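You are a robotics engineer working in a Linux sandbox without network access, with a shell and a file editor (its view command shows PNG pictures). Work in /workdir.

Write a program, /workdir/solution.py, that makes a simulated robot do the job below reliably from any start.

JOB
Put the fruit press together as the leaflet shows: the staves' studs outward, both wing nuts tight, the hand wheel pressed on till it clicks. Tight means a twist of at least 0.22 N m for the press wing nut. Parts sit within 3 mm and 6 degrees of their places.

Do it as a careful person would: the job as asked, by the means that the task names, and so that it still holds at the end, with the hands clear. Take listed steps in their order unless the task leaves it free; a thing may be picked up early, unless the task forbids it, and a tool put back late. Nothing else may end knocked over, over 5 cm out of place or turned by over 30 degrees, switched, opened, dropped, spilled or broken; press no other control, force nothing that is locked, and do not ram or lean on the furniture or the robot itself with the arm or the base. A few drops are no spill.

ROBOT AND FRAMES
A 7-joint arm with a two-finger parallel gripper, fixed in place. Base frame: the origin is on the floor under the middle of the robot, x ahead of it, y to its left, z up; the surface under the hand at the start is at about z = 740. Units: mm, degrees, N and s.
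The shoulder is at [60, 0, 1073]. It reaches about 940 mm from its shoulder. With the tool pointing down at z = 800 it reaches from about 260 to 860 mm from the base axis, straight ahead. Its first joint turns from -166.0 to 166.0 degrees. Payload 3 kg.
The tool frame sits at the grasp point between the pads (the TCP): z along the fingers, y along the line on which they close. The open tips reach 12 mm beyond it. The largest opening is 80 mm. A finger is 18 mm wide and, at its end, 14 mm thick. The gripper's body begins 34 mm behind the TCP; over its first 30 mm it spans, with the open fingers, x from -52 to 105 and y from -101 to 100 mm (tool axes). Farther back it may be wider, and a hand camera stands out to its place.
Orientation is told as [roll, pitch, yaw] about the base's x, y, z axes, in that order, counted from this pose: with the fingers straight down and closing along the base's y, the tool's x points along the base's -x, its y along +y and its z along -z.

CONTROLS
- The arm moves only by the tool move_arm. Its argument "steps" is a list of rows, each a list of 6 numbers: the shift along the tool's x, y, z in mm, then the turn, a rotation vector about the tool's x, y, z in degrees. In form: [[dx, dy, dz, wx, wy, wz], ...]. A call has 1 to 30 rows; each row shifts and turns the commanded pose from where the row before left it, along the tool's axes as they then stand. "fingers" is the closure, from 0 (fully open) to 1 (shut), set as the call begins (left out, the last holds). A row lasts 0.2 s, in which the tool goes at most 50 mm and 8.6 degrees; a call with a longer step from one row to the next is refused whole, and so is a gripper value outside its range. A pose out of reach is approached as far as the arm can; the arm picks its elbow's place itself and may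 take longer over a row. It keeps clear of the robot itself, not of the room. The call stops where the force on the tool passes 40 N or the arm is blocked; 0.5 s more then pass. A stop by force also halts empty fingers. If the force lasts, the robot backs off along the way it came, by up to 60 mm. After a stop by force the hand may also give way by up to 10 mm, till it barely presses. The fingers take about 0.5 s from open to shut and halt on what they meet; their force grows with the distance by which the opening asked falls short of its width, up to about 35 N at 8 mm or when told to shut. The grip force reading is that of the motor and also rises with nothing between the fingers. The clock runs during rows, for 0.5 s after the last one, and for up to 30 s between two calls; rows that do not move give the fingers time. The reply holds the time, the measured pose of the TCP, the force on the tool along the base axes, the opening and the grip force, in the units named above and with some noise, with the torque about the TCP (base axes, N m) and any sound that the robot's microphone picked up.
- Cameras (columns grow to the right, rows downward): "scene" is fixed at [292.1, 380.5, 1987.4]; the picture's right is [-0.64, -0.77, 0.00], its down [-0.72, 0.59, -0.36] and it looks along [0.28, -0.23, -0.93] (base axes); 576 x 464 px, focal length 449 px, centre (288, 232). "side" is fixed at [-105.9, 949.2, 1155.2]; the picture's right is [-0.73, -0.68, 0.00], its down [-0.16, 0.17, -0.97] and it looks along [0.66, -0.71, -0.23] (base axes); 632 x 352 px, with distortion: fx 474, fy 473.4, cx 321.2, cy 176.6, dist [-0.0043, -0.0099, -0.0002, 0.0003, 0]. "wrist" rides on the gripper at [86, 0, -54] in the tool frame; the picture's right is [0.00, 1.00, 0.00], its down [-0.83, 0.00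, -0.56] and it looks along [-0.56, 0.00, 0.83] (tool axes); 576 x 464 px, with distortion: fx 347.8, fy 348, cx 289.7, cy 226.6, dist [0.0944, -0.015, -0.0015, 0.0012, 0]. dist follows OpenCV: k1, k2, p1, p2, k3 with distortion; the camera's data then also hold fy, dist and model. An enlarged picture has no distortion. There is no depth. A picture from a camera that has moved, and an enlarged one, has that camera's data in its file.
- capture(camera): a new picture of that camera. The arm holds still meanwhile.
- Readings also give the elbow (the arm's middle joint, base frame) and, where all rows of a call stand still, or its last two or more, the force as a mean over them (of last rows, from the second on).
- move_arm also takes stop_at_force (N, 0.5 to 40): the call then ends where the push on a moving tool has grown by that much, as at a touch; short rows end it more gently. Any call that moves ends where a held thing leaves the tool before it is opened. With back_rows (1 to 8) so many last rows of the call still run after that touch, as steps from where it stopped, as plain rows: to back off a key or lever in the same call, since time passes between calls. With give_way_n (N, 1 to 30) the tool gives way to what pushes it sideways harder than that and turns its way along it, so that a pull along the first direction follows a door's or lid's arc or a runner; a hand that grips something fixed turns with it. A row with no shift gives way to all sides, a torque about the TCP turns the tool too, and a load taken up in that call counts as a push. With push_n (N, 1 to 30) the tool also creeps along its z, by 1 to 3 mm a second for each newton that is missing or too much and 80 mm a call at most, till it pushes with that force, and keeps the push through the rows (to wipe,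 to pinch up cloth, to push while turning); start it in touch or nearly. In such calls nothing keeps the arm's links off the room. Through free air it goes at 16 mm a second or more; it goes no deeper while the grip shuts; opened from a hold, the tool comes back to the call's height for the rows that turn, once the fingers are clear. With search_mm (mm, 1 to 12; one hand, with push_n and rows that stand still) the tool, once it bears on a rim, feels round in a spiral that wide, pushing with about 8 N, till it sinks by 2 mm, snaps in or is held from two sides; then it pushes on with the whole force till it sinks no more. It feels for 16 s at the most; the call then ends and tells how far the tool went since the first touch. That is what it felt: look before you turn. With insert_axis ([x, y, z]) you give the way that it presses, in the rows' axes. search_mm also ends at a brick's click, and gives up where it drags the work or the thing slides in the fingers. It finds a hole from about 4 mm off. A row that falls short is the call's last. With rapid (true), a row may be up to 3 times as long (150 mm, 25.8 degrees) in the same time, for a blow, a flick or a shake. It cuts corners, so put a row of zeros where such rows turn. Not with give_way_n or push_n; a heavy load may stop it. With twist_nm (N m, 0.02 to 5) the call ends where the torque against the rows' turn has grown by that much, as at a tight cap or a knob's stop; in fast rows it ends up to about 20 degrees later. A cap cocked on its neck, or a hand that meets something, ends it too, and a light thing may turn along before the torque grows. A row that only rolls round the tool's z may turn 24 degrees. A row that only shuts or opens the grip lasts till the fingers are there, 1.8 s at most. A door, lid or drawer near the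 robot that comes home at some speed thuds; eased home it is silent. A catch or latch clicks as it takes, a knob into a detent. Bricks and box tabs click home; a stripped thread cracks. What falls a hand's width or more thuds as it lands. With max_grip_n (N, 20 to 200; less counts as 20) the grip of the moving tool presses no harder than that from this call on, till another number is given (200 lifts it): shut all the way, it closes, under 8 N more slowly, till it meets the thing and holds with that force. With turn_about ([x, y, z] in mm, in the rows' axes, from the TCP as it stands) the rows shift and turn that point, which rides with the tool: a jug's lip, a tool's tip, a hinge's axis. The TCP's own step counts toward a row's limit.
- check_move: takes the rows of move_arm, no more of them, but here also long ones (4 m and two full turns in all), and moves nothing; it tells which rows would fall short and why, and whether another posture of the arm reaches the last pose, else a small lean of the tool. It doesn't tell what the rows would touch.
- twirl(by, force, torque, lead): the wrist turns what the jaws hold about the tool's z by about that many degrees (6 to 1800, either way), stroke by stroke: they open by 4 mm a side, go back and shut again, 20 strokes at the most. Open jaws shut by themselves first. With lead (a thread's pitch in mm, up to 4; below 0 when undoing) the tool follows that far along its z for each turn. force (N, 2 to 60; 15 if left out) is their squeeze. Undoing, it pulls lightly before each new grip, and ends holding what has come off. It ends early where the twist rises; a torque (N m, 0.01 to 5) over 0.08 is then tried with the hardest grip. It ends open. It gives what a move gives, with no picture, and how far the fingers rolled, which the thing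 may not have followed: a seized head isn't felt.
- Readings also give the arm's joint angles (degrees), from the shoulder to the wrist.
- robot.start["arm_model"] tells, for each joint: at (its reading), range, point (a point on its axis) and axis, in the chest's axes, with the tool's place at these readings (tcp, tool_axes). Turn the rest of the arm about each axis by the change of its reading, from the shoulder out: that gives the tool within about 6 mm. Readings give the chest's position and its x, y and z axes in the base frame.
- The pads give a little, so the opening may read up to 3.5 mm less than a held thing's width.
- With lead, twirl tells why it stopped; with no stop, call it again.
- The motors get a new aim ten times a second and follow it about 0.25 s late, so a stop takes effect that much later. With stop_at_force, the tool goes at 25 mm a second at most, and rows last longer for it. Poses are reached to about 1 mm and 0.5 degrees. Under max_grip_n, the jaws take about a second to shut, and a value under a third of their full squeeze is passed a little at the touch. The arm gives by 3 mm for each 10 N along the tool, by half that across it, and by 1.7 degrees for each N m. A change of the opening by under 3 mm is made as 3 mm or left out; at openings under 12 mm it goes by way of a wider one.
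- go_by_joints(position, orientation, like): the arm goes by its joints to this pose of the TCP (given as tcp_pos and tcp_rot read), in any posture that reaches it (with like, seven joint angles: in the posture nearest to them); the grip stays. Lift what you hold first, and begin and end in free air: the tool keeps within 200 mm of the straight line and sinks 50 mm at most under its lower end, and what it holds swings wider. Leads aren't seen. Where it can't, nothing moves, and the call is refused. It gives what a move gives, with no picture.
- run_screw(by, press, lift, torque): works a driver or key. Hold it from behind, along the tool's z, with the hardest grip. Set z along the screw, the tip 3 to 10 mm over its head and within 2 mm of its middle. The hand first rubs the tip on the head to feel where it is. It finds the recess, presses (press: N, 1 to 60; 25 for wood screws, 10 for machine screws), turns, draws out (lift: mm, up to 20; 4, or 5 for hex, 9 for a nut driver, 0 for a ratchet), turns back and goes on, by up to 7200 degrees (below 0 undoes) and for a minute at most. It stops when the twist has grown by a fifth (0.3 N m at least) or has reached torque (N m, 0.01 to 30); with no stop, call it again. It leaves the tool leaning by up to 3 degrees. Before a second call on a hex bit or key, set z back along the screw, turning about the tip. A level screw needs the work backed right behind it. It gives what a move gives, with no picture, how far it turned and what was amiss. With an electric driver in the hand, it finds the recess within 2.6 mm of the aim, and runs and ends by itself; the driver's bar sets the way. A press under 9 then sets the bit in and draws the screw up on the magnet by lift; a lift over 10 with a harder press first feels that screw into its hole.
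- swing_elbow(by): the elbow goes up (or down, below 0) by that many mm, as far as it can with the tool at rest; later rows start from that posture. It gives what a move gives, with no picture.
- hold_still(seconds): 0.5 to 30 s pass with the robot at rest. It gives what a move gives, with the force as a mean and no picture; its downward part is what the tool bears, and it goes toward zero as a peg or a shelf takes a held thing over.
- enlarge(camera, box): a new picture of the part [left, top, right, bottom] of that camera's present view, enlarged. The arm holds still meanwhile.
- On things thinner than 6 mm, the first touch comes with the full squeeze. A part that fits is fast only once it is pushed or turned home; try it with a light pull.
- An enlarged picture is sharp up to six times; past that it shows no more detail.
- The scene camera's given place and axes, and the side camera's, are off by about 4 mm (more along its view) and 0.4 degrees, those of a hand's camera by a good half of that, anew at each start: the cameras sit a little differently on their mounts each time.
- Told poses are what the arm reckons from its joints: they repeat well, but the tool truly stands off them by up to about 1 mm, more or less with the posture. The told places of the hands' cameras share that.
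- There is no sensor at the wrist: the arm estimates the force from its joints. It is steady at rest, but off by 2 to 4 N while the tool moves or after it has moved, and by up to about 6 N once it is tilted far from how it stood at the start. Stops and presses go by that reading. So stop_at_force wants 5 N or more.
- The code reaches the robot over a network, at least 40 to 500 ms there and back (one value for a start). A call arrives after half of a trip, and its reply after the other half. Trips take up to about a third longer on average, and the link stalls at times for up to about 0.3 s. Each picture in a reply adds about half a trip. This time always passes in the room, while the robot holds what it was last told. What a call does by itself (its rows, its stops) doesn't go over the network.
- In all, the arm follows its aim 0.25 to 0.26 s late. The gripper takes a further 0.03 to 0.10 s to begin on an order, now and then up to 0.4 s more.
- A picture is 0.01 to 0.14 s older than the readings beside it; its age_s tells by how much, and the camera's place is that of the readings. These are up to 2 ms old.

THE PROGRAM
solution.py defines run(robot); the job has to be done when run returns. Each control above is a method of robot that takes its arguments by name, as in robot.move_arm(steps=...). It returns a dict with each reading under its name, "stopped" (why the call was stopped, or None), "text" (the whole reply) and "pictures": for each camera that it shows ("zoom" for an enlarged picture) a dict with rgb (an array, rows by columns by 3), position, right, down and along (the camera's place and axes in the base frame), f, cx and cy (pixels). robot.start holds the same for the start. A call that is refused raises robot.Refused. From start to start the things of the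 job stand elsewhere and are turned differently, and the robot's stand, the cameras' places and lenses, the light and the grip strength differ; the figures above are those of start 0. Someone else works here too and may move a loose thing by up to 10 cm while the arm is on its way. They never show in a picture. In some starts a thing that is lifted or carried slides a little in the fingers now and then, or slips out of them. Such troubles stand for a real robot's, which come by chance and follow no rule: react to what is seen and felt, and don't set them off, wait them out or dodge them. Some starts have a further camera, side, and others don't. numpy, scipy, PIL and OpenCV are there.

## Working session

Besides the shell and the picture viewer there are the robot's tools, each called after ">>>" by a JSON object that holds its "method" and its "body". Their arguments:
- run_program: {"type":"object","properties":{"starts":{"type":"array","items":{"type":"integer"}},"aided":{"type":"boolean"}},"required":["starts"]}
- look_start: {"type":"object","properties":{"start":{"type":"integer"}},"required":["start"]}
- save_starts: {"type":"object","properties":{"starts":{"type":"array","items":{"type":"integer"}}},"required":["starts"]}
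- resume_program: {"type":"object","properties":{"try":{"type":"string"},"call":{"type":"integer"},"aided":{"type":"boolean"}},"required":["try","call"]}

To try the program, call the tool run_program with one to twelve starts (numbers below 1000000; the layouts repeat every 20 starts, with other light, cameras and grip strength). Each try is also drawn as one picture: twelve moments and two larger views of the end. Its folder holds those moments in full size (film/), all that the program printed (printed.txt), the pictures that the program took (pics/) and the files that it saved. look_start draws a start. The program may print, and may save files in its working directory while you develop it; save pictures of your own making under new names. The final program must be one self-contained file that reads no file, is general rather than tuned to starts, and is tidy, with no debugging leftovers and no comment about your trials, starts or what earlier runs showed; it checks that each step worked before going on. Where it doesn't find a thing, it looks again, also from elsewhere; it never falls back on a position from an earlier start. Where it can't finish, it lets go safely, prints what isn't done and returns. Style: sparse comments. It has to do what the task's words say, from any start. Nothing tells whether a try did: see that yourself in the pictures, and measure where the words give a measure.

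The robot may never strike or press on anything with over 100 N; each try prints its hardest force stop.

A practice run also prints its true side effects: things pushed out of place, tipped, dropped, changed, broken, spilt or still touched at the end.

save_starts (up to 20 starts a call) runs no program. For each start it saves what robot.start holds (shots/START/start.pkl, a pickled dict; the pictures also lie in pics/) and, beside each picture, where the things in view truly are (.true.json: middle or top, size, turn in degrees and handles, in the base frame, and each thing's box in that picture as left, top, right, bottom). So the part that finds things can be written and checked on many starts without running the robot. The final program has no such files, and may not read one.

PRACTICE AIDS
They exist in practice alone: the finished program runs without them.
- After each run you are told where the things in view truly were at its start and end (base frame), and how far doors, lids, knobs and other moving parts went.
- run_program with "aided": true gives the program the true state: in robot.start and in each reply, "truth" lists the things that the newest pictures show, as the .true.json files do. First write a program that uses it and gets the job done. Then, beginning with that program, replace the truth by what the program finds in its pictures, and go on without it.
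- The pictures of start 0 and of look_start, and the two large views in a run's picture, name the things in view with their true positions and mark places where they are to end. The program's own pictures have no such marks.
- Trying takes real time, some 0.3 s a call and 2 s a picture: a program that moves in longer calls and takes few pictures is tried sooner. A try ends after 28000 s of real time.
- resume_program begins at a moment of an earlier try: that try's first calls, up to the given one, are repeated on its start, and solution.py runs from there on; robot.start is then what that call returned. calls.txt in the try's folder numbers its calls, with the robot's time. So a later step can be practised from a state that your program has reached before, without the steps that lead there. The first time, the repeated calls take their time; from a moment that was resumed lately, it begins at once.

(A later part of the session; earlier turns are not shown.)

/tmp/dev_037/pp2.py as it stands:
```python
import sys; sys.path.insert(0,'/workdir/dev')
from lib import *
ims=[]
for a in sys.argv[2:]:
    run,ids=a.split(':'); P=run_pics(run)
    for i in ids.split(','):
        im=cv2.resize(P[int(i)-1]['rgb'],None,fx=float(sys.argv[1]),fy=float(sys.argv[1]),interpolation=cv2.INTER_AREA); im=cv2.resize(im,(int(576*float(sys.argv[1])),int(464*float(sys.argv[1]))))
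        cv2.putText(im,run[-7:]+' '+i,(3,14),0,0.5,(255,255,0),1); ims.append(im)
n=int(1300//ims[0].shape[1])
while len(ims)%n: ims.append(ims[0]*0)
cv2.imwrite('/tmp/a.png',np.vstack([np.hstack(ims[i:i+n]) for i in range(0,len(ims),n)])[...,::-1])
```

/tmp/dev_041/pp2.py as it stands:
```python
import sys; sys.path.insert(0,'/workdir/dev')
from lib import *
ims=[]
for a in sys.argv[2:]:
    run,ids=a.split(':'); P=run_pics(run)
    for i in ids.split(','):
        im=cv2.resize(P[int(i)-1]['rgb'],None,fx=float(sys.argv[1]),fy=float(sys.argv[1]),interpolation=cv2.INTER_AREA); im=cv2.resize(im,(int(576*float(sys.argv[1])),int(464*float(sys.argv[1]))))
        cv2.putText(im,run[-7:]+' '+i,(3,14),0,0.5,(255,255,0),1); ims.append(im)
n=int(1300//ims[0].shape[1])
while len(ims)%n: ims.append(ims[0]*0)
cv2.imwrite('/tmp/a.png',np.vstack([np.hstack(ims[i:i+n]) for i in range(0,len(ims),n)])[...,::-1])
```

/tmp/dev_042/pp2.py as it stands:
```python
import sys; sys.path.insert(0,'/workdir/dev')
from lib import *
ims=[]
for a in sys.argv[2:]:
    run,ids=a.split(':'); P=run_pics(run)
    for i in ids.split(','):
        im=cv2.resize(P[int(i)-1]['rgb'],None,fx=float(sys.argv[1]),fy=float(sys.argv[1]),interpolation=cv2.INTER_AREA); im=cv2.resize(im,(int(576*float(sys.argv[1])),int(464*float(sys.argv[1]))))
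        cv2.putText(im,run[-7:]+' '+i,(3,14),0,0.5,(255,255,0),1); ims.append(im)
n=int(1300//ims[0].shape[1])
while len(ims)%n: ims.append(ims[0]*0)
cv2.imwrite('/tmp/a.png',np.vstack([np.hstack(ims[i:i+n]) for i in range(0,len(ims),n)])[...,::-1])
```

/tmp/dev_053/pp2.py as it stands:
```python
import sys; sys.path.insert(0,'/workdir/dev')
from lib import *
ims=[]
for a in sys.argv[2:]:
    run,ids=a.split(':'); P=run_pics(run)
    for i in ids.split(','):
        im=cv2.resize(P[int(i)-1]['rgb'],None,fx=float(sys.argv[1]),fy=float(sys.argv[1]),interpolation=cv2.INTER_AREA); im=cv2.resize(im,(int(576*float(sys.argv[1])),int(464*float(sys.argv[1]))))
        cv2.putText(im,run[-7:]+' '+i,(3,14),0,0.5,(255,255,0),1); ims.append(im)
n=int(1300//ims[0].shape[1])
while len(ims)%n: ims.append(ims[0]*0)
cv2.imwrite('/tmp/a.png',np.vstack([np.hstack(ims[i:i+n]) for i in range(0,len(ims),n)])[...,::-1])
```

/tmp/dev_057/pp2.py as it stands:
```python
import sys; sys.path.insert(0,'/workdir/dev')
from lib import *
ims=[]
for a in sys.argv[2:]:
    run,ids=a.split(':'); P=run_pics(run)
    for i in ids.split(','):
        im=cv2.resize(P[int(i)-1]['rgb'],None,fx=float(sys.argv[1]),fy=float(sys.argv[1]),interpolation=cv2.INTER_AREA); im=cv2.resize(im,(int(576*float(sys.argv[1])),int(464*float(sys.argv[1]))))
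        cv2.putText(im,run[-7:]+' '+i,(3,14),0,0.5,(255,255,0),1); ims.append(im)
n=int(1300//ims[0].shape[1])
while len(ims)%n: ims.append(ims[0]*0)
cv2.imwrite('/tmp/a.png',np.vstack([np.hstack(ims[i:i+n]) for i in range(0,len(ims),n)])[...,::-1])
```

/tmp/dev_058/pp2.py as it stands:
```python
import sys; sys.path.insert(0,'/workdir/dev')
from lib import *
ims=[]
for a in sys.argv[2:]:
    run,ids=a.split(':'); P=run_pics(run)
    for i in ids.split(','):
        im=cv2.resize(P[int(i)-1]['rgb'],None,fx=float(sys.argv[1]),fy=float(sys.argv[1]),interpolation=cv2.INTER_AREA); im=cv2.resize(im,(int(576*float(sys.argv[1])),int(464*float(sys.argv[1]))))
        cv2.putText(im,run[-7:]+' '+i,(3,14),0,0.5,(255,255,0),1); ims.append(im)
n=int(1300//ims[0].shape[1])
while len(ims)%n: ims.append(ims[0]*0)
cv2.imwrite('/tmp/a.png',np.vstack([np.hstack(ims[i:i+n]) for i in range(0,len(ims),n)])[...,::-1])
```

>>> {"method": "run_program", "body": {"starts": [30,31,32,33,35,36,37,38,39]}}

```text
start 30: the program ran to its end; ended at 1834 s after 1088 calls; force stops 0; side effects: none; picture: runs/058_start30/film.png
truly, at the start (base frame, mm): stave ring middle [625.0, -72.0, 751.0], turned -3.0 degrees; basket stave middle [534.0, 391.0, 752.0], turned 161.0 degrees; basket stave middle [706.0, 371.0, 753.0], turned -48.0 degrees; basket stave middle [478.0, 235.0, 746.0], turned 95.0 degrees; basket stave middle [585.0, 695.0, 746.0], turned -135.0 degrees; basket stave middle [432.0, 568.0, 746.0], turned 167.0 degrees; basket stave middle [674.0, 653.0, 790.0], turned -141.0 degrees; basket stave middle [424.0, 325.0, 746.0], turned 174.0 degrees; basket stave middle [456.0, 159.0, 746.0], turned -94.0 degrees; basket hoop middle [837.0, -93.0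, 749.0], turned 0.0 degrees; press yoke middle [825.0, 497.0, 789.0], turned -90.0 degrees; post sleeve middle [715.0, 535.0, 810.0], turned -90.0 degrees; post sleeve middle [715.0, 435.0, 810.0], turned -90.0 degrees; press wing nut middle [438.0, -14.0, 749.0], turned 53.0 degrees; press wing nut middle [399.0, 92.0, 749.0], turned 31.0 degrees; hand wheel middle [768.0, -284.0, 755.0], turned 136.0 degrees
truly, at the end (base frame, mm): stave ring middle [690.0, 200.0, 791.0], turned -1.0 degrees; basket stave middle [635.0, 224.0, 834.0], turned -114.0 degrees; basket stave middle [634.0, 178.0, 834.0], turned -68.0 degrees; basket stave middle [669.0, 256.0, 834.0], turned -159.0 degrees; basket stave middle [712.0, 145.0, 834.0], turned 21.0 degrees; basket stave middle [714.0, 255.0, 834.0], turned 156.0 degrees; basket stave middle [745.0, 222.0, 834.0], turned 111.0 degrees; basket stave middle [745.0, 176.0, 834.0], turned 66.0 degrees; basket stave middle [667.0, 145.0, 834.0], turned -24.0 degrees; basket hoop middle [689.0, 200.0, 871.0], turned 91.0 degrees; press yoke middle [691.0, 200.0, 939.0], turned -90.0 degrees; post sleeve middle [690.0, 313.0, 855.0], turned -52.0 degrees; post sleeve middle [689.0, 88.0, 855.0], turned -97.0 degrees; press wing nut middle [690.0, 88.0, 945.0], turned 167.0 degrees; press wing nut middle [690.0, 312.0, 945.0], turned -174.0 degrees; hand wheel middle [691.0, 200.0, 986.0], turned 180.0 degrees
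Trying again: a part slipped.
Trying again: a part slipped.
Trying again: a part slipped.
The press is put together.

start 31: the program ran to its end; ended at 1259 s after 861 calls; force stops 0; side effects: none; picture: runs/058_start31/film.png
truly, at the start (base frame, mm): stave ring middle [547.0, -272.0, 751.0], turned -80.0 degrees; basket stave middle [650.0, 208.0, 759.0], turned -85.0 degrees; basket stave middle [836.0, 252.0, 746.0], turned -7.0 degrees; basket stave middle [686.0, 558.0, 746.0], turned 90.0 degrees; basket stave middle [821.0, 132.0, 746.0], turned -157.0 degrees; basket stave middle [500.0, 293.0, 758.0], turned 125.0 degrees; basket stave middle [474.0, 356.0, 746.0], turned 75.0 degrees; basket stave middle [707.0, 430.0, 753.0], turned -36.0 degrees; basket stave middle [565.0, -14.0, 751.0], turned -61.0 degrees; basket hoop middle [778.0, -200.0, 749.0], turned 4.0 degrees; press yoke middle [811.0, 445.0, 789.0], turned -90.0 degrees; post sleeve middle [715.0, 385.0, 810.0], turned -90.0 degrees; post sleeve middle [715.0, 285.0, 810.0], turned -90.0 degrees; press wing nut middle [594.0, -422.0, 749.0], turned -4.0 degrees; press wing nut middle [498.0, -93.0, 749.0], turned -89.0 degrees; hand wheel middle [767.0, -389.0, 755.0], turned 139.0 degrees
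truly, at the end (base frame, mm): stave ring middle [690.0, 50.0, 791.0], turned 0.0 degrees; basket stave middle [746.0, 73.0, 834.0], turned 113.0 degrees; basket stave middle [635.0, 27.0, 834.0], turned -68.0 degrees; basket stave middle [668.0, 105.0, 834.0], turned -157.0 degrees; basket stave middle [714.0, 105.0, 834.0], turned 157.0 degrees; basket stave middle [746.0, 27.0, 834.0], turned 68.0 degrees; basket stave middle [714.0, -5.0, 834.0], turned 22.0 degrees; basket stave middle [635.0, 72.0, 834.0], turned -113.0 degrees; basket stave middle [668.0, -5.0, 834.0], turned -23.0 degrees; basket hoop middle [691.0, 50.0, 871.0], turned 90.0 degrees; press yoke middle [690.0, 49.0, 939.0], turned -90.0 degrees; post sleeve middle [690.0, -62.0, 855.0], turned -142.0 degrees; post sleeve middle [689.0, 162.0, 855.0], turned -103.0 degrees; press wing nut middle [690.0, 162.0, 945.0], turned -8.0 degrees; press wing nut middle [690.0, -62.0, 945.0], turned -25.0 degrees; hand wheel middle [690.0, 49.0, 986.0], turned 180.0 degrees
The press is put together.

start 32: the program ran to its end; ended at 1198 s after 831 calls; force stops 0; side effects: none; picture: runs/058_start32/film.png
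truly, at the start (base frame, mm): stave ring middle [464.0, 6.0, 751.0], turned -121.0 degrees; basket stave middle [553.0, 533.0, 754.0], turned -170.0 degrees; basket stave middle [528.0, 452.0, 749.0], turned -124.0 degrees; basket stave middle [515.0, 158.0, 746.0], turned -75.0 degrees; basket stave middle [429.0, 258.0, 746.0], turned 75.0 degrees; basket stave middle [510.0, 328.0, 747.0], turned 45.0 degrees; basket stave middle [508.0, 642.0, 746.0], turned -67.0 degrees; basket stave middle [579.0, 260.0, 750.0], turned 175.0 degrees; basket stave middle [824.0, 106.0, 750.0], turned -103.0 degrees; basket hoop middle [797.0, -126.0, 749.0], turned -4.0 degrees; press yoke middle [821.0, 444.0, 789.0], turned -89.0 degrees; post sleeve middle [715.0, 485.0, 810.0], turned -90.0 degrees; post sleeve middle [715.0, 385.0, 810.0], turned -90.0 degrees; press wing nut middle [429.0, -133.0, 749.0], turned 118.0 degrees; press wing nut middle [475.0, -200.0, 749.0], turned -65.0 degrees; hand wheel middle [641.0, -218.0, 755.0], turned 1.0 degrees
truly, at the end (base frame, mm): stave ring middle [690.0, 150.0, 791.0], turned 180.0 degrees; basket stave middle [745.0, 127.0, 834.0], turned 68.0 degrees; basket stave middle [666.0, 95.0, 834.0], turned -23.0 degrees; basket stave middle [712.0, 95.0, 834.0], turned 22.0 degrees; basket stave middle [712.0, 206.0, 834.0], turned 157.0 degrees; basket stave middle [667.0, 206.0, 834.0], turned -158.0 degrees; basket stave middle [745.0, 173.0, 834.0], turned 112.0 degrees; basket stave middle [634.0, 128.0, 834.0], turned -68.0 degrees; basket stave middle [634.0, 174.0, 834.0], turned -113.0 degrees; basket hoop middle [689.0, 150.0, 871.0], turned 90.0 degrees; press yoke middle [691.0, 150.0, 939.0], turned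 -90.0 degrees; post sleeve middle [689.0, 263.0, 855.0], turned -128.0 degrees; post sleeve middle [690.0, 38.0, 855.0], turned -83.0 degrees; press wing nut middle [690.0, 262.0, 945.0], turned -170.0 degrees; press wing nut middle [690.0, 38.0, 945.0], turned -17.0 degrees; hand wheel middle [691.0, 150.0, 986.0], turned 0.0 degrees
Trying again: a part slipped.
The press is put together.

start 33: the program ran to its end; ended at 1424 s after 954 calls; force stops 0; side effects: none; picture: runs/058_start33/film.png
truly, at the start (base frame, mm): stave ring middle [258.0, -378.0, 751.0], turned 48.0 degrees; basket stave middle [684.0, -77.0, 750.0], turned 153.0 degrees; basket stave middle [626.0, -107.0, 751.0], turned 11.0 degrees; basket stave middle [449.0, -198.0, 746.0], turned -162.0 degrees; basket stave middle [800.0, -243.0, 753.0], turned -66.0 degrees; basket stave middle [641.0, -290.0, 754.0], turned 52.0 degrees; basket stave middle [934.0, -110.0, 746.0], turned -24.0 degrees; basket stave middle [748.0, -516.0, 746.0], turned -165.0 degrees; basket stave middle [642.0, -562.0, 746.0], turned -12.0 degrees; basket hoop middle [480.0, -638.0, 749.0], turned -149.0 degrees; press yoke middle [845.0, -322.0, 789.0], turned -135.0 degrees; post sleeve middle [813.0, -198.0, 810.0], turned -135.0 degrees; post sleeve middle [742.0, -269.0, 810.0], turned -135.0 degrees; press wing nut middle [113.0, -518.0, 749.0], turned -41.0 degrees; press wing nut middle [160.0, -751.0, 749.0], turned -8.0 degrees; hand wheel middle [249.0, -639.0, 755.0], turned -123.0 degrees
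truly, at the end (base frame, mm): stave ring middle [559.0, -417.0, 791.0], turned 90.0 degrees; basket stave middle [583.0, -362.0, 834.0], turned 157.0 degrees; basket stave middle [504.0, -440.0, 834.0], turned -67.0 degrees; basket stave middle [536.0, -472.0, 834.0], turned -22.0 degrees; basket stave middle [536.0, -362.0, 834.0], turned -158.0 degrees; basket stave middle [581.0, -472.0, 834.0], turned 23.0 degrees; basket stave middle [614.0, -440.0, 834.0], turned 68.0 degrees; basket stave middle [615.0, -395.0, 834.0], turned 112.0 degrees; basket stave middle [504.0, -394.0, 834.0], turned -113.0 degrees; basket hoop middle [558.0, -416.0, 871.0], turned -135.0 degrees; press yoke middle [558.0, -418.0, 939.0], turned -135.0 degrees; post sleeve middle [637.0, -338.0, 855.0], turned -157.0 degrees; post sleeve middle [480.0, -497.0, 855.0], turned 96.0 degrees; press wing nut middle [479.0, -496.0, 945.0], turned -72.0 degrees; press wing nut middle [638.0, -338.0, 945.0], turned -53.0 degrees; hand wheel middle [558.0, -418.0, 986.0], turned -135.0 degrees
The press is put together.

start 35: the program ran to its end; ended at 1529 s after 886 calls; force stops 0; side effects: none; picture: runs/058_start35/film.png
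truly, at the start (base frame, mm): stave ring middle [509.0, -107.0, 751.0], turned 23.0 degrees; basket stave middle [531.0, 388.0, 749.0], turned -169.0 degrees; basket stave middle [683.0, 498.0, 750.0], turned -162.0 degrees; basket stave middle [841.0, 184.0, 746.0], turned -33.0 degrees; basket stave middle [391.0, 389.0, 746.0], turned -78.0 degrees; basket stave middle [567.0, 200.0, 750.0], turned -152.0 degrees; basket stave middle [621.0, 543.0, 747.0], turned -24.0 degrees; basket stave middle [460.0, 523.0, 746.0], turned 150.0 degrees; basket stave middle [455.0, 197.0, 746.0], turned 152.0 degrees; basket hoop middle [750.0, -188.0, 749.0], turned 8.0 degrees; press yoke middle [819.0, 384.0, 789.0], turned -91.0 degrees; post sleeve middle [715.0, 435.0, 810.0], turned -90.0 degrees; post sleeve middle [715.0, 335.0, 810.0], turned -90.0 degrees; press wing nut middle [575.0, -242.0, 749.0], turned -18.0 degrees; press wing nut middle [630.0, -371.0, 749.0], turned 165.0 degrees; hand wheel middle [834.0, 5.0, 755.0], turned 74.0 degrees
truly, at the end (base frame, mm): stave ring middle [690.0, 100.0, 791.0], turned 90.0 degrees; basket stave middle [667.0, 155.0, 834.0], turned -158.0 degrees; basket stave middle [634.0, 77.0, 834.0], turned -67.0 degrees; basket stave middle [745.0, 123.0, 834.0], turned 112.0 degrees; basket stave middle [712.0, 155.0, 834.0], turned 157.0 degrees; basket stave middle [667.0, 44.0, 834.0], turned -23.0 degrees; basket stave middle [634.0, 122.0, 834.0], turned -113.0 degrees; basket stave middle [745.0, 77.0, 834.0], turned 67.0 degrees; basket stave middle [713.0, 45.0, 834.0], turned 22.0 degrees; basket hoop middle [689.0, 100.0, 871.0], turned 90.0 degrees; press yoke middle [690.0, 99.0, 939.0], turned -90.0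 degrees; post sleeve middle [689.0, 212.0, 855.0], turned -127.0 degrees; post sleeve middle [690.0, -12.0, 855.0], turned -128.0 degrees; press wing nut middle [690.0, -12.0, 945.0], turned 166.0 degrees; press wing nut middle [690.0, 212.0, 945.0], turned 177.0 degrees; hand wheel middle [690.0, 99.0, 986.0], turned 0.0 degrees
Trying again: a part slipped.
Trying again: a part slipped.
The press is put together.

start 36: the program ran to its end; ended at 1371 s after 843 calls; force stops 0; side effects: none; picture: runs/058_start36/film.png
truly, at the start (base frame, mm): stave ring middle [472.0, -19.0, 751.0], turned -56.0 degrees; basket stave middle [453.0, 340.0, 746.0], turned -94.0 degrees; basket stave middle [520.0, 268.0, 747.0], turned 155.0 degrees; basket stave middle [857.0, 42.0, 746.0], turned 135.0 degrees; basket stave middle [549.0, 119.0, 790.0], turned 25.0 degrees; basket stave middle [557.0, 269.0, 765.0], turned -29.0 degrees; basket stave middle [681.0, 453.0, 746.0], turned 110.0 degrees; basket stave middle [382.0, 144.0, 746.0], turned -176.0 degrees; basket stave middle [832.0, 123.0, 746.0], turned -13.0 degrees; basket hoop middle [721.0, -249.0, 749.0], turned 174.0 degrees; press yoke middle [817.0, 292.0, 789.0], turned -90.0 degrees; post sleeve middle [715.0, 335.0, 810.0], turned -90.0 degrees; post sleeve middle [715.0, 235.0, 810.0], turned -90.0 degrees; press wing nut middle [756.0, -537.0, 749.0], turned 46.0 degrees; press wing nut middle [588.0, -218.0, 749.0], turned -166.0 degrees; hand wheel middle [760.0, -421.0, 755.0], turned -78.0 degrees
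truly, at the end (base frame, mm): stave ring middle [690.0, 0.0, 791.0], turned -90.0 degrees; basket stave middle [746.0, -22.0, 834.0], turned 68.0 degrees; basket stave middle [668.0, -55.0, 834.0], turned -22.0 degrees; basket stave middle [713.0, 56.0, 834.0], turned 158.0 degrees; basket stave middle [745.0, 23.0, 834.0], turned 113.0 degrees; basket stave middle [667.0, 56.0, 834.0], turned -157.0 degrees; basket stave middle [636.0, -23.0, 834.0], turned -67.0 degrees; basket stave middle [714.0, -55.0, 834.0], turned 23.0 degrees; basket stave middle [635.0, 23.0, 834.0], turned -112.0 degrees; basket hoop middle [691.0, 0.0, 871.0], turned -90.0 degrees; press yoke middle [690.0, 1.0, 939.0], turned -90.0 degrees; post sleeve middle [690.0, 112.0, 855.0], turned -86.0 degrees; post sleeve middle [690.0, -112.0, 855.0], turned -143.0 degrees; press wing nut middle [690.0, 112.0, 945.0], turned 168.0 degrees; press wing nut middle [690.0, -112.0, 945.0], turned 158.0 degrees; hand wheel middle [690.0, 1.0, 986.0], turned 0.0 degrees
The press is put together.

start 37: the program ran to its end; ended at 1860 s after 1140 calls; force stops 2, the hardest at 40 N; side effects: none; picture: runs/058_start37/film.png
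truly, at the start (base frame, mm): stave ring middle [464.0, 64.0, 751.0], turned -7.0 degrees; basket stave middle [792.0, 495.0, 746.0], turned -39.0 degrees; basket stave middle [443.0, 256.0, 752.0], turned -41.0 degrees; basket stave middle [469.0, 509.0, 746.0], turned -55.0 degrees; basket stave middle [614.0, 587.0, 746.0], turned 17.0 degrees; basket stave middle [518.0, 351.0, 747.0], turned 10.0 degrees; basket stave middle [509.0, 232.0, 746.0], turned 87.0 degrees; basket stave middle [721.0, 500.0, 752.0], turned -59.0 degrees; basket stave middle [842.0, 393.0, 746.0], turned -173.0 degrees; basket hoop middle [776.0, -163.0, 749.0], turned -5.0 degrees; press yoke middle [899.0, 190.0, 789.0], turned 127.0 degrees; post sleeve middle [715.0, 435.0, 810.0], turned -90.0 degrees; post sleeve middle [715.0, 335.0, 810.0], turned -90.0 degrees; press wing nut middle [422.0, -301.0, 749.0], turned -94.0 degrees; press wing nut middle [550.0, -316.0, 749.0], turned -61.0 degrees; hand wheel middle [724.0, -333.0, 755.0], turned 7.0 degrees
truly, at the end (base frame, mm): stave ring middle [690.0, 100.0, 791.0], turned -46.0 degrees; basket stave middle [745.0, 76.0, 834.0], turned 66.0 degrees; basket stave middle [636.0, 124.0, 834.0], turned -114.0 degrees; basket stave middle [711.0, 44.0, 834.0], turned 21.0 degrees; basket stave middle [714.0, 154.0, 834.0], turned 156.0 degrees; basket stave middle [634.0, 78.0, 834.0], turned -69.0 degrees; basket stave middle [666.0, 45.0, 834.0], turned -24.0 degrees; basket stave middle [746.0, 122.0, 834.0], turned 111.0 degrees; basket stave middle [669.0, 155.0, 834.0], turned -159.0 degrees; basket hoop middle [690.0, 99.0, 871.0], turned 91.0 degrees; press yoke middle [690.0, 100.0, 939.0], turned 90.0 degrees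; post sleeve middle [690.0, 211.0, 855.0], turned -22.0 degrees; post sleeve middle [690.0, -12.0, 855.0], turned -123.0 degrees; press wing nut middle [690.0, 212.0, 945.0], turned -2.0 degrees; press wing nut middle [690.0, -12.0, 945.0], turned -21.0 degrees; hand wheel middle [690.0, 100.0, 986.0], turned 0.0 degrees
Trying again: no stave could be taken.
Trying again: a part slipped.
Trying again: a part slipped.
The press is put together.

start 38: the program ran to its end; ended at 1406 s after 889 calls; force stops 0; side effects: none; picture: runs/058_start38/film.png
truly, at the start (base frame, mm): stave ring middle [478.0, -342.0, 751.0], turned -4.0 degrees; basket stave middle [706.0, 102.0, 752.0], turned -106.0 degrees; basket stave middle [755.0, 256.0, 751.0], turned -19.0 degrees; basket stave middle [620.0, 60.0, 746.0], turned 99.0 degrees; basket stave middle [466.0, -85.0, 746.0], turned 159.0 degrees; basket stave middle [567.0, -45.0, 751.0], turned -122.0 degrees; basket stave middle [930.0, 19.0, 746.0], turned -94.0 degrees; basket stave middle [499.0, 206.0, 746.0], turned 9.0 degrees; basket stave middle [437.0, 128.0, 746.0], turned -2.0 degrees; basket hoop middle [746.0, -333.0, 749.0], turned -78.0 degrees; press yoke middle [825.0, 170.0, 789.0], turned -90.0 degrees; post sleeve middle [698.0, 278.0, 810.0], turned -90.0 degrees; post sleeve middle [698.0, 178.0, 810.0], turned -90.0 degrees; press wing nut middle [784.0, -461.0, 749.0], turned 15.0 degrees; press wing nut middle [482.0, -569.0, 749.0], turned -73.0 degrees; hand wheel middle [724.0, -566.0, 755.0], turned 153.0 degrees
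truly, at the end (base frame, mm): stave ring middle [690.0, -100.0, 791.0], turned 45.0 degrees; basket stave middle [635.0, -123.0, 834.0], turned -67.0 degrees; basket stave middle [745.0, -122.0, 834.0], turned 68.0 degrees; basket stave middle [635.0, -77.0, 834.0], turned -112.0 degrees; basket stave middle [713.0, -44.0, 834.0], turned 158.0 degrees; basket stave middle [745.0, -77.0, 834.0], turned 114.0 degrees; basket stave middle [667.0, -155.0, 834.0], turned -22.0 degrees; basket stave middle [713.0, -155.0, 834.0], turned 24.0 degrees; basket stave middle [667.0, -45.0, 834.0], turned -157.0 degrees; basket hoop middle [690.0, -101.0, 871.0], turned -90.0 degrees; press yoke middle [690.0, -100.0, 939.0], turned -90.0 degrees; post sleeve middle [690.0, -213.0, 855.0], turned -126.0 degrees; post sleeve middle [690.0, 12.0, 855.0], turned -96.0 degrees; press wing nut middle [690.0, 12.0, 945.0], turned -11.0 degrees; press wing nut middle [690.0, -212.0, 945.0], turned -32.0 degrees; hand wheel middle [690.0, -100.0, 986.0], turned 180.0 degrees
The press is put together.

start 39: the program ran to its end; ended at 1562 s after 840 calls; force stops 0; side effects: none; picture: runs/058_start39/film.png
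truly, at the start (base frame, mm): stave ring middle [455.0, 44.0, 751.0], turned 55.0 degrees; basket stave middle [546.0, 355.0, 749.0], turned 50.0 degrees; basket stave middle [500.0, 289.0, 746.0], turned 86.0 degrees; basket stave middle [584.0, 688.0, 746.0], turned -104.0 degrees; basket stave middle [547.0, 210.0, 746.0], turned 150.0 degrees; basket stave middle [678.0, 355.0, 748.0], turned 90.0 degrees; basket stave middle [622.0, 488.0, 798.0], turned -102.0 degrees; basket stave middle [894.0, 253.0, 746.0], turned 4.0 degrees; basket stave middle [524.0, 559.0, 751.0], turned 90.0 degrees; basket hoop middle [711.0, -53.0, 749.0], turned 4.0 degrees; press yoke middle [825.0, 470.0, 789.0], turned -90.0 degrees; post sleeve middle [715.0, 535.0, 810.0], turned -90.0 degrees; post sleeve middle [715.0, 435.0, 810.0], turned -90.0 degrees; press wing nut middle [845.0, -92.0, 749.0], turned -74.0 degrees; press wing nut middle [398.0, -197.0, 749.0], turned 116.0 degrees; hand wheel middle [687.0, -308.0, 755.0], turned 77.0 degrees
truly, at the end (base frame, mm): stave ring middle [690.0, 200.0, 791.0], turned 90.0 degrees; basket stave middle [666.0, 255.0, 834.0], turned -158.0 degrees; basket stave middle [713.0, 255.0, 834.0], turned 157.0 degrees; basket stave middle [745.0, 223.0, 834.0], turned 112.0 degrees; basket stave middle [634.0, 177.0, 834.0], turned -68.0 degrees; basket stave middle [745.0, 177.0, 834.0], turned 67.0 degrees; basket stave middle [713.0, 145.0, 834.0], turned 22.0 degrees; basket stave middle [634.0, 223.0, 834.0], turned -113.0 degrees; basket stave middle [667.0, 144.0, 834.0], turned -23.0 degrees; basket hoop middle [689.0, 200.0, 871.0], turned 90.0 degrees; press yoke middle [690.0, 200.0, 939.0], turned -90.0 degrees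; post sleeve middle [690.0, 312.0, 855.0], turned -111.0 degrees; post sleeve middle [690.0, 89.0, 855.0], turned -135.0 degrees; press wing nut middle [690.0, 88.0, 945.0], turned 6.0 degrees; press wing nut middle [690.0, 312.0, 945.0], turned -162.0 degrees; hand wheel middle [690.0, 200.0, 986.0], turned 90.0 degrees
The press is put together.
```

```bash
cd /workdir; grep -E "SQUEEZE|SLIP|LOST|BLOCKED|DRAG|MET|EXC|STEP|MOVE|stock stave|stopped|force" runs/058_start37/log.txt | cut -c1-175 | sed -n 1,95p
```

```text
68 c24 p12 MOVE yoke [900.6 188.5 789.5] cost 14.8 w 9 G [ 0.  -2.4 96.9] [ 0.  -0.3 -0.9] z [ 0.3  0.2 -0.9] -> [ 390.6 -480.   739.2] [0. 0. 1.]
121 c51 p18 MOVE sleeve [717.  434.1 810.7] cost 6.5 w 22 G [  0.   0. 117.] [ 0.  0. -1.] z [ 0.  0. -1.] -> [ 515.5 -155.   739.7] [0. 0. 1.]
142 c66 p20 MOVE stave [720.9 499.7 753.9] cost 11.6 w 36 G [ 0.  -9.4 49. ] [ 0.   0.9 -0.5] z [ 0.4  0.  -0.9] -> [ 567.1 -478.4  739.1] [0. 0. 1.]
185 c87 p23 MOVE sleeve [717.1 333.7 810. ] cost 11.1 w 22 G [  0.   0. 117.] [ 0.  0. -1.] z [ 0.  0. -1.] -> [340.4 620.  741. ] [0. 0. 1.]
204 c102 p25 DRAG stave [843.2 392.8 746. ] 5.5 to [786.6 336.2 746. ] 0.00 [ 0.4  0.2 -0.9] y0.00 False
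235 c112 p26 LOST stave [786.6 335.6 743.1]
246 c118 p29 DRAG stave [808.3 352.3 746.4] 2.9 to [788.3 317.7 746.4] 0.00 [ 0.3 -0.1 -0.9] y0.00 False
275 c128 p30 MOVE stave [785.2 318.7 747.8] cost 14.9 w 36 G [ 0.  -7.9 32.3] [ 0.   1.  -0.2] z [-0.  -0.1 -1. ] -> [390.4 370.  749.6] [-1.  0.  0.]
295 c142 p32 STEP stave ring
301 c144 p33 MOVE ring [463.7  63.1 751.2] cost 2.7 w 16.85 G [51.9 24.1 26.9] [-0.1  0.3 -0.9] z [-0.3  0.2 -0.9] -> [690.5 100.  780. ] [ 0. -0.  1.]
320 c159 p36 STEP stave 1
320 c159 p36 MOVE stave [ 565.6 -480.6  790. ] cost 2.4 w 9 G [ 3.7  0.  92.9] [ 0.2  0.  -1. ] z [-0.1  0.1 -1. ] -> [743.3 121.9 784. ] [ 0. -0.  1.]
346 c176 p39 STEP stave 2
346 c176 p39 MOVE stave [792.2 494.4 745.9] cost 10.3 w 36 G [ 0.  -9.4 75. ] [ 0.   0.9 -0.5] z [ 0.3  0.3 -0.9] -> [440.5  72.3 740.1] [0. 0. 1.]
372 c190 p41 MOVE stave [439.8  69.9 790. ] cost 2.5 w 9 G [ 1.   0.  94.4] [ 0.5  0.  -0.9] z [-0.5  0.  -0.9] -> [743.3  78.1 783.9] [ 0. -0.  1.]
398 c208 p44 STEP stave 3
404 c212 p45 MOVE stave [614.6 586.1 746.2] cost 10.0 w 36 G [ 0.  -8.9 85.6] [ 0.   0.9 -0.3] z [-0.1  0.3 -1. ] -> [442.1  68.4 740.1] [0. 0. 1.]
429 c227 p47 MOVE stave [441.1  70.5 790. ] cost 2.7 w 9 G [-1.   0.  94.4] [-0.5  0.  -0.9] z [-0.4 -0.4 -0.9] -> [712.4 152.8 784.1] [ 0. -0.  1.]
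454 c244 p50 STEP stave 4
461 c248 p51 MOVE stave [468.6 507.3 746. ] cost 8.6 w 36 G [ 0.  -8.9 47.6] [ 0.   0.9 -0.3] z [ 0.2  0.2 -1. ] -> [440.5  72.3 740.1] [0. 0. 1.]
483 c262 p53 MOVE stave [440.6  69.3 790. ] cost 2.6 w 9 G [ 1.   0.  94.4] [ 0.5  0.  -0.9] z [-0.5  0.  -0.9] -> [712.4  47.1 783.9] [ 0. -0.  1.]
508 c280 p56 STEP stave 5
516 c284 p57 MOVE stave [340.  370.9 747.2] cost 7.7 w 36 G [ 0.  -9.1 51.9] [ 0.   0.6 -0.8] z [ 0.7  0.  -0.7] -> [367.7 445.  740.7] [0. 0. 1.]
540 c299 p59 MOVE stave [364.6 445.  790. ] cost 2.3 w 9 G [ 3.7  0.  92.9] [ 0.2  0.  -1. ] z [-0.   0.2 -1. ] -> [668.6 152.8 784.1] [ 0. -0.  1.]
567 c315 p61    TEXT move_arm the tool went since the first touch: [-1.3, -0.5, -17.7] / stopped in row 2: it sank and bears again, or is held from two sides; the commanded po
571 c319 p62 STEP stave 6
576 c322 p63 LOST stave [508.9 232.3 750. ]
580 c326 p65 STEP stave 6
586 c328 p66 MOVE stave [502.7 211.6 746.7] cost 13.3 w 36 G [ 0.  -8.9 85.6] [ 0.   0.9 -0.3] z [-0.2  0.1 -1. ] -> [367.7 445.  740.7] [0. 0. 1.]
610 c343 p68 MOVE stave [365.3 444.9 790. ] cost 3.4 w 9 G [ 0.   0.  91.5] [ 0.  0. -1.] z [ 0.  0. -1.] -> [668.6  47.1 783.9] [ 0. -0.  1.]
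669 c375 p74 STEP stave 7
673 c377 p75 LOST stave [517.5 351.6 752. ]
677 c381 p77 STEP stave 7
682 c383 p78 MOVE stave [487.8 347.7 748.8] cost 7.9 w 36 G [ 0.  -8.9 47.6] [ 0.   0.9 -0.3] z [ 0.1  0.2 -1. ] -> [390.4 442.7 740.7] [0. 0. 1.]
688 c386 p79 MOVE stave [491.2 345.3 747.7] cost 12.4 w 36 G [  0.  -11.4  73.6] [ 0.   0.9 -0.3] z [-0.   0.3 -0.9] -> [390.4 442.7 740.7] [0. 0. 1.]
700 c394 p81 MOVE stave [443.8 254.6 746.9] cost 10.0 w 36 G [ 0.  11.9 75. ] [ 0.  -0.9 -0.5] z [-0.3 -0.4 -0.9] -> [413.9 171.6 740.2] [0. 0. 1.]
722 c409 p83 MOVE stave [414.9 170.2 790. ] cost 2.8 w 9 G [ 1.   0.  94.4] [ 0.5  0.  -0.9] z [-0.4 -0.4 -0.9] -> [637.6 121.8 784.1] [ 0. -0.  1.]
749 c426 p86 STEP stave 8
754 c429 p87 MOVE stave [491.  345.2 748.8] cost 14.5 w 36 G [  0.  -11.9  87. ] [ 0.   0.9 -0.5] z [-0.   0.5 -0.9] -> [417.  343.4 740.5] [0. 0. 1.]
770 c437 p89 MOVE stave [490.  345.  748.2] cost 15.8 w 36 G [  0.  -11.9  75. ] [ 0.   0.9 -0.5] z [-0.   0.5 -0.9] -> [417.  343.4 740.5] [0. 0. 1.]
781 c445 p91 MOVE stave [489.8 344.7 748.3] cost 16.7 w 36 G [  0.  -11.9  87. ] [ 0.   0.9 -0.5] z [-0.   0.5 -0.9] -> [415.4 347.2 740.5] [0. 0. 1.]
798 c453 p93 MOVE stave [490.1 345.8 748.4] cost 16.6 w 36 G [  0.  -11.9  35. ] [ 0.   0.9 -0.5] z [-0.   0.5 -0.9] -> [392.  371.6 740.6] [0. 0. 1.]
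813 c461 p95 MOVE stave [490.1 346.1 748.6] cost 18.9 w 36 G [  0.  -12.   64.5] [ 0.   0.8 -0.6] z [-0.   0.6 -0.8] -> [392.  368.4 740.6] [0. 0. 1.]
829 c469 p97 MOVE stave [489.7 345.8 747.8] cost 22.1 w 36 G [  0.  -11.4  47.6] [ 0.   0.9 -0.3] z [-0.   0.3 -0.9] -> [392.  371.6 740.6] [0. 0. 1.]
844 c477 p99 MOVE stave [490.2 346.  748.3] cost 23.3 w 36 G [  0.  -11.4  85.6] [ 0.   0.9 -0.3] z [-0.   0.3 -0.9] -> [392.  371.6 740.6] [0. 0. 1.]
857 c485 p101 MOVE stave [490.1 346.6 748.6] cost 24.7 w 36 G [  0.  -12.   88.5] [ 0.   0.8 -0.6] z [-0.   0.6 -0.8] -> [392.  368.4 740.6] [0. 0. 1.]
874 c493 p103 MOVE stave [489.5 346.  748. ] cost 27.5 w 36 G [  0.  -11.4  85.6] [ 0.   0.9 -0.3] z [-0.   0.3 -0.9] -> [392.  368.4 740.6] [0. 0. 1.]
883 c498 p104    TEXT move_arm stopped in row 7: the force on the tool passed its limit at 40 N (the readings are from after the stop); the commanded pose is now the measured 
886 c501 p105 MOVE stave [489.3 345.1 747.8] cost 28.7 w 36 G [  0.  -11.9  63. ] [ 0.   0.9 -0.5] z [-0.   0.5 -0.9] -> [390.4 372.2 740.6] [0. 0. 1.]
903 c509 p107 MOVE stave [489.9 346.7 748.5] cost 27.9 w 36 G [  0.  -11.9  35. ] [ 0.   0.9 -0.5] z [-0.   0.5 -0.9] -> [392.  371.6 740.6] [0. 0. 1.]
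918 c517 p109 MOVE stave [490.  346.7 748.6] cost 29.4 w 36 G [  0.  -12.   64.5] [ 0.   0.8 -0.6] z [-0.   0.6 -0.8] -> [392.  368.4 740.6] [0. 0. 1.]
936 c525 p111 MOVE stave [489.5 346.1 747.8] cost 32.4 w 36 G [  0.  -11.9  75. ] [ 0.   0.9 -0.5] z [-0.   0.5 -0.9] -> [390.4 372.2 740.6] [0. 0. 1.]
954 c533 p113 MOVE stave [490.  346.2 748.4] cost 34.3 w 36 G [  0.  -11.9  87. ] [ 0.   0.9 -0.5] z [-0.   0.5 -0.9] -> [390.4 372.2 740.6] [0. 0. 1.]
974 c541 p115 MOVE stave [489.8 347.  748.2] cost 35.5 w 36 G [  0.  -11.9  35. ] [ 0.   0.9 -0.5] z [-0.   0.5 -0.9] -> [392.  371.6 740.6] [0. 0. 1.]
991 c549 p117 MOVE stave [489.8 347.2 747.9] cost 36.1 w 36 G [  0.  -11.9  75. ] [ 0.   0.9 -0.5] z [-0.   0.5 -0.9] -> [392.  368.4 740.6] [0. 0. 1.]
1004 c554 p118    TEXT move_arm stopped in row 7: the force on the tool passed its limit at 40 N (the readings are from after the stop); the commanded pose is now the measured
1004 c555 p118 BLOCKED no stave could be taken
1027 c572 p126 stock stave 0.71
1027 c572 p126 STEP stave 8
1033 c574 p127 MOVE stave [489.  348.  748.1] cost 37.7 w 36 G [  0.  -11.4  61.6] [ 0.   0.9 -0.3] z [-0.   0.3 -0.9] -> [392.  371.6 740.6] [0. 0. 1.]
1049 c582 p129 MOVE stave [489.6 347.4 748.2] cost 37.8 w 36 G [  0.  -12.   88.5] [ 0.   0.8 -0.6] z [-0.   0.6 -0.8] -> [392.  368.4 740.6] [0. 0. 1.]
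1067 c590 p131 MOVE stave [489.4 346.7 747.8] cost 40.2 w 36 G [  0.  -11.4  85.6] [ 0.   0.9 -0.3] z [-0.   0.3 -0.9] -> [392.  368.4 740.6] [0. 0. 1.]
1080 c598 p133 MOVE stave [489.  346.3 747.7] cost 42.7 w 36 G [  0.  -11.4  85.6] [ 0.   0.9 -0.3] z [-0.   0.3 -0.9] -> [392.  371.6 740.6] [0. 0. 1.]
1099 c606 p135 MOVE stave [489.6 347.4 748.4] cost 41.4 w 36 G [  0.  -12.   64.5] [ 0.   0.8 -0.6] z [-0.   0.6 -0.8] -> [392.  368.4 740.6] [0. 0. 1.]
1117 c614 p137 MOVE stave [489.4 346.6 747.8] cost 44.8 w 36 G [  0.  -11.9  49. ] [ 0.   0.9 -0.5] z [-0.   0.5 -0.9] -> [392.  371.6 740.6] [0. 0. 1.]
1135 c622 p139 MOVE stave [489.8 346.7 748.2] cost 46.6 w 36 G [  0.  -11.9  63. ] [ 0.   0.9 -0.5] z [-0.   0.5 -0.9] -> [390.4 372.2 740.6] [0. 0. 1.]
1151 c630 p141 MOVE stave [489.7 347.3 748.4] cost 46.5 w 36 G [ 0.  -8.9 85.6] [ 0.   0.9 -0.3] z [-0.   0.3 -0.9] -> [392.  368.4 740.6] [0. 0. 1.]
1169 c638 p143 MOVE stave [489.3 347.6 749.1] cost 35.3 w 36 G [  0.  -14.1  89.9] [ 0.   0.6 -0.8] z [ 0.2  0.7 -0.6] -> [392.  368.4 740.6] [0. 0. 1.]
1195 c651 p145 MOVE stave [389.3 370.5 790. ] cost 3.4 w 9 G [-2.4  0.  93.9] [-0.3  0.  -0.9] z [-0.2 -0.2 -0.9] -> [637.7  78.1 784. ] [ 0. -0.  1.]
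1222 c670 p148 STEP hoop
1226 c674 p149 MOVE hoop [ 775.7 -163.4  749.2] cost 2.0 w 7.60 G [-83.    0.   14.5] [ 0.  0. -1.] z [ 0. -0. -1.] -> [690.5  99.8 861.5] [ 0. -0.  1.]
1251 c694 p153 STEP sleeve 1
1255 c696 p154 MOVE sleeve [339.1 619.7 802.5] cost 4.9 w 22 G [  0.   0. 128.] [ 0.  0. -1.] z [ 0.  0. -1.] -> [690.5 -12.  792.2] [ 0. -0.  1.]
1293 c716 p157 STEP sleeve 2
1298 c719 p158 MOVE sleeve [ 516.3 -154.1  802.5] cost 4.6 w 22 G [  0.   0. 128.] [ 0.  0. -1.] z [ 0.  0. -1.] -> [690.5 212.  792.6] [ 0. -0.  1.]
1310 c727 p159    TEXT move_arm heard: thud / stopped in row 12: the held thing left the tool; the commanded pose is now the measured one
1310 c727 p159 BLOCKED a part slipped
1310 c727 p159 SLIP sleeve [ 640.4    5.6 1119.5]
1310 c727 p159 LOST sleeve [640.8   3.3 809.3]
1318 c734 p162 MOVE sleeve [ 588.4 -181.1  751.1] cost 9.4 w 22 G [  0.    6.6 106.9] [ 0.  -0.6 -0.8] z [-0.1  0.8 -0.6] -> [390.4 370.  740.6] [0. 0. 1.]
1343 c749 p164 STEP sleeve 2
1343 c749 p164 MOVE sleeve [390.9 370.1 802.5] cost 4.6 w 22 G [  0.   0. 128.] [ 0.  0. -1.] z [ 0.  0. -1.] -> [690.5 212.  792.6] [ 0. -0.  1.]
1382 c771 p168 STEP yoke
1386 c773 p169 MOVE yoke [ 391.5 -479.2  789.4] cost 2.5 w 9 G [ 0.   0.  94.5] [ 0.  0. -1.] z [-0. -0. -1.] -> [690.5  99.8 890.7] [ 0. -0.  1.]
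1410 c789 p172 STEP wing nut 1
1416 c792 p173 MOVE wing nut [ 421.5 -302.   749. ] cost 10.1 w 43 G [ 0.   8.4 14.9] [ 0.  -1.  -0.3] z [ 0.3 -0.  -1. ] -> [ 520.2 -205.   743. ] [-0.4  0.   0.9]
1430 c801 p174    TEXT go_by_joints stopped: the held thing left the tool; the commanded pose is now the measured one
1430 c801 p174 BLOCKED a part slipped
1430 c801 p174 SLIP wing nut [ 515.9 -222.9  827.3]
1430 c801 p174 LOST wing nut [ 515.  -222.9  760. ]
1435 c805 p176 STEP wing nut 1
1438 c807 p177 MOVE wing nut [ 549.2 -317.   749. ] cost 8.6 w 43 G [ 0.   8.9 15.6] [ 0.  -0.9 -0.3] z [ 0.3  0.2 -0.9] -> [ 420.2 -355.   742.8] [-0.4  0.   0.9]
1461 c824 p180 MOVE wing nut [ 426.7 -351.6  752.5] cost 4.8 w 43 G [ 0.   0.  25.5] [ 0.  0. -1.] z [ 0.  0. -1.] -> [690.6 -12.3 940.1] [ 0. -0.  1.]
1628 c959 p182    TEXT move_arm stopped in row 1: the held thing left the tool; the commanded pose is now the measured one
1629 c961 p183 STEP wing nut 2
```

```bash
cd /workdir; for s in 30 31 32 33 35 36 38 39; do echo "== $s $(tail -1 runs/058_start$s/log.txt | cut -c1-60) drags $(grep -c DRAG runs/058_start$s/log.txt) lost $(grep -c LOST runs/058_start$s/log.txt)"; grep -E "SLIP|BLOCKED|MET|PUT AWAY|TIGHT|push" runs/058_start$s/log.txt | cut -c1-110; done
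```

```text
== 30 1834 c1088 p181 END 4521.01 cpu 405.78 MB 544 drags 10 lost 15
746 c305 p72 BLOCKED a part slipped
746 c305 p72 SLIP stave [ 619.9  -79.3 1068.8]
1277 c655 p140 BLOCKED a part slipped
1277 c655 p140 SLIP sleeve [ 616.  -252.9  892.6]
1330 c689 p147 BLOCKED a part slipped
1330 c689 p147 SLIP sleeve [ 615.3 -253.2  892.6]
1605 c902 p168 stroke TIGHT [ 6.8 10.2] [-3.1 -1.5  0.7]
1799 c1064 p176 stroke TIGHT [ 4.9 12.5] [ 0.2 -4.3 -0.4]
1830 c1084 p180 push -1.70 [-1.5  3.5 -1.6] ['heard: snap']
== 31 1259 c861 p117 END 3418.39 cpu 143.69 MB 202 drags 3 lost 1
1042 c678 p105 stroke TIGHT [ 4.7 12.4] [-2.1 -0.9  0.1]
1225 c834 p112 stroke TIGHT [ 5.9 12.5] [-2.4 -3.1  1.1]
1255 c857 p116 push -1.40 [-6.  -2.  -0.6] ['heard: snap']
== 32 1198 c831 p116 END 3245.12 cpu 117.79 MB 334 drags 1 lost 2
308 c173 p38 BLOCKED a part slipped
308 c173 p38 SLIP stave [ 624.6 -162.  1084.5]
978 c651 p104 stroke TIGHT [ 6.7 12.9] [ 0.3 -2.2  0.5]
1163 c806 p111 stroke TIGHT [8.3] [ 3.1 -0.8  0.3]
1190 c826 p115 push -0.20 [ 0.7 -1.3  1.9] []
1195 c827 p115 push -1.30 [-1.8 -2.9  1.8] ['heard: snap']
== 33 1424 c954 p145 END 3692.36 cpu 201.83 MB 411 drags 3 lost 3
1168 c741 p127 stroke TIGHT [ 7.3 11.5] [-1.3 -3.6  2.4]
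1384 c926 p140 stroke TIGHT [ 5.9 12.8] [ 0.3 -3.8  2.1]
1416 c949 p144 push -0.70 [-2.9  2.9  3.6] []
1420 c950 p144 push -1.10 [-2.8  2.6  3.5] ['heard: snap']
== 35 1529 c886 p130 END 3917.27 cpu 133.00 MB 212 drags 1 lost 5
328 c142 p33 BLOCKED a part slipped
328 c142 p33 SLIP stave [466.2 217.8 784. ]
742 c380 p78 BLOCKED a part slipped
742 c380 p78 SLIP stave [389.8 347.4 884.3]
1264 c709 p119 stroke TIGHT [7.8] [ 2.1  0.3 -0.5]
1487 c865 p126 stroke TIGHT [ 4.7 11.8] [-1.8 -1.4  1.1]
1520 c881 p129 push -0.20 [-1.  -0.8  3.4] []
1525 c882 p129 push -1.20 [ 0.5 -1.  -0.1] ['heard: snap']
== 36 1371 c842 p117 END 3595.96 cpu 106.76 MB 187 drags 1 lost 1
1080 c641 p102 stroke TIGHT [7.9] [-6.3 -2.3  0. ]
1327 c814 p112 stroke TIGHT [ 6.  13.5] [ 0.6 -3.  -2. ]
1362 c837 p116 push 0.00 [-2.2 -0.8 -0.8] []
1366 c838 p116 push -1.20 [-7.9 -1.3  0.5] ['heard: snap']
== 38 1406 c889 p132 END 3580.80 cpu 135.24 MB 356 drags 1 lost 2
1141 c693 p118 stroke TIGHT [8.6] [1.8 2.1 1.2]
1373 c867 p128 stroke TIGHT [7.9] [3.1 1.3 0.4]
1402 c885 p131 push -1.30 [-2.2  0.8  1.4] ['heard: snap']
== 39 1562 c840 p113 END 3799.57 cpu 183.25 MB 497 drags 6 lost 0
1301 c668 p101 stroke TIGHT [0.1 0.3 0.5 0.6 1.5 7.9] [-1.8  1.9  1.9]
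1522 c816 p108 stroke TIGHT [0.7 0.2 1.  0.1 1.4 8.3] [-1.7  1.7  1.1]
1557 c836 p112 push -1.30 [0.5 1.1 2.1] ['heard: snap']
```

```bash
cd /workdir; awk '$1>=673 && $1<=815' runs/058_start37/log.txt | grep -v -E "in hand|target|home|seated|IN |orient" | cut -c1-150 | awk '$1<700 || $1>745' | head -70; python3 dev/pp2.py 0.75 058_start37:78,87,88,89,144,143
```

```text
673 c377 p75 rack 0.25 0.22 [-5.7  0.  -0. ] 0.39
673 c377 p75 refit stave 0.10 [ 3.7  0.7 -4.4] 179.39
673 c377 p75 LOST stave [517.5 351.6 752. ]
677 c381 p77 FOUND stave 0.63 False [486.8 346.8 755. ] [ 0. -1.  0.]
677 c381 p77 STEP stave 7
682 c383 p78 rack 0.21 0.18 [-0.9  0.  -0. ] 0.34
682 c383 p78 refit stave 0.45 [-0.2 -0.3 -5.5] 179.88
682 c383 p78 MOVE stave [487.8 347.7 748.8] cost 7.9 w 36 G [ 0.  -8.9 47.6] [ 0.   0.9 -0.3] z [ 0.1  0.2 -1. ] -> [390.4 442.7 740.7] [0. 0. 1.]
688 c386 p79 rack 0.06 0.06 [-0.3  0.  -0. ] 0.08
688 c386 p79 refit stave 0.59 [ 3.1 -1.2 -3.6] 5.37
688 c386 p79 replan
688 c386 p79 MOVE stave [491.2 345.3 747.7] cost 12.4 w 36 G [  0.  -11.4  73.6] [ 0.   0.9 -0.3] z [-0.   0.3 -0.9] -> [390.4 442.7 740.7] [0. 0. 1.]
692 c389 p80 rack 0.04 0.11 [-0.9 -0.  -0. ] 0.57
692 c389 p80 refit stave 0.69 [-0.1  0.5 -0.3] 0.98
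696 c391 p80 down [0.9 0.1 5.1] [-0.9 -2.   0.4] True
746 c423 p85 lower 1.25 [-0.6 -1.4  1.5] True
749 c426 p86 CHECKPOINT 426
749 c426 p86 STEP stave 8
754 c429 p87 rack 0.31 0.34 [-7.  -0.1  0. ] 0.73
754 c429 p87 refit stave 0.66 [-1.6  1.4 -0.7] 2.17
754 c429 p87 MOVE stave [491.  345.2 748.8] cost 14.5 w 36 G [  0.  -11.9  87. ] [ 0.   0.9 -0.5] z [-0.   0.5 -0.9] -> [417.  343.4 740.5] [0. 0. 1.]
762 c432 p88 rack 0.27 0.36 [0.2 0.  0. ] 0.67
762 c432 p88 refit stave 0.68 [-1.2 -1.  -0.7] 1.08
766 c434 p88 down [ 0.2 -0.   4.9] [-1.6 -1.9  1.6] True
770 c437 p89 rack 0.02 0.27 [4.2 0.  0. ] 0.72
770 c437 p89 refit stave 0.86 [-0.7 -0.6  0.5] 1.00
770 c437 p89 MOVE stave [490.  345.  748.2] cost 15.8 w 36 G [  0.  -11.9  75. ] [ 0.   0.9 -0.5] z [-0.   0.5 -0.9] -> [417.  343.4 740.5] [0. 0. 1.]
774 c440 p90 rack 0.24 0.33 [0.7 0.  0. ] 0.66
774 c440 p90 refit stave 0.65 [-0.2 -0.6 -0. ] 0.52
778 c442 p90 down [ 0.6 -1.   6.2] [ 0.1 -0.2 -0.2] True
781 c445 p91 rack 0.03 0.28 [4.1 0.6 0. ] 0.73
781 c445 p91 refit stave 0.86 [-0.3  0.5  0.8] 0.81
781 c445 p91 MOVE stave [489.8 344.7 748.3] cost 16.7 w 36 G [  0.  -11.9  87. ] [ 0.   0.9 -0.5] z [-0.   0.5 -0.9] -> [415.4 347.2 740.5] [0. 0. 1.]
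788 c448 p92 rack 0.23 0.30 [0.4 0.  0. ] 0.68
788 c448 p92 refit stave 0.82 [ 1.2  0.2 -0. ] 0.39
792 c450 p92 down [0.6 0.9 4.6] [-0.5 -1.  -0.3] True
798 c453 p93 rack 0.24 0.43 [-7.1 -0.1  0. ] 0.57
798 c453 p93 refit stave 0.70 [-0.6  2.4 -0.2] 0.78
798 c453 p93 MOVE stave [490.1 345.8 748.4] cost 16.6 w 36 G [  0.  -11.9  35. ] [ 0.   0.9 -0.5] z [-0.   0.5 -0.9] -> [392.  371.6 740.6] [0. 0. 1.]
805 c456 p94 rack 0.08 0.08 [ 1.4 -0.8  0. ] 0.06
805 c456 p94 refit stave 0.80 [ 0.8 -0.3  0.1] 0.42
809 c458 p94 down [0.4 0.  6.3] [-1.9 -0.5 -0.5] True
813 c461 p95 rack 0.35 0.36 [ 0.3  0.1 -0. ] 0.19
813 c461 p95 refit stave 0.64 [-1.1  0.6 -1.3] 1.15
813 c461 p95 MOVE stave [490.1 346.1 748.6] cost 18.9 w 36 G [  0.  -12.   64.5] [ 0.   0.8 -0.6] z [-0.   0.6 -0.8] -> [392.  368.4 740.6] [0. 0. 1.]
```

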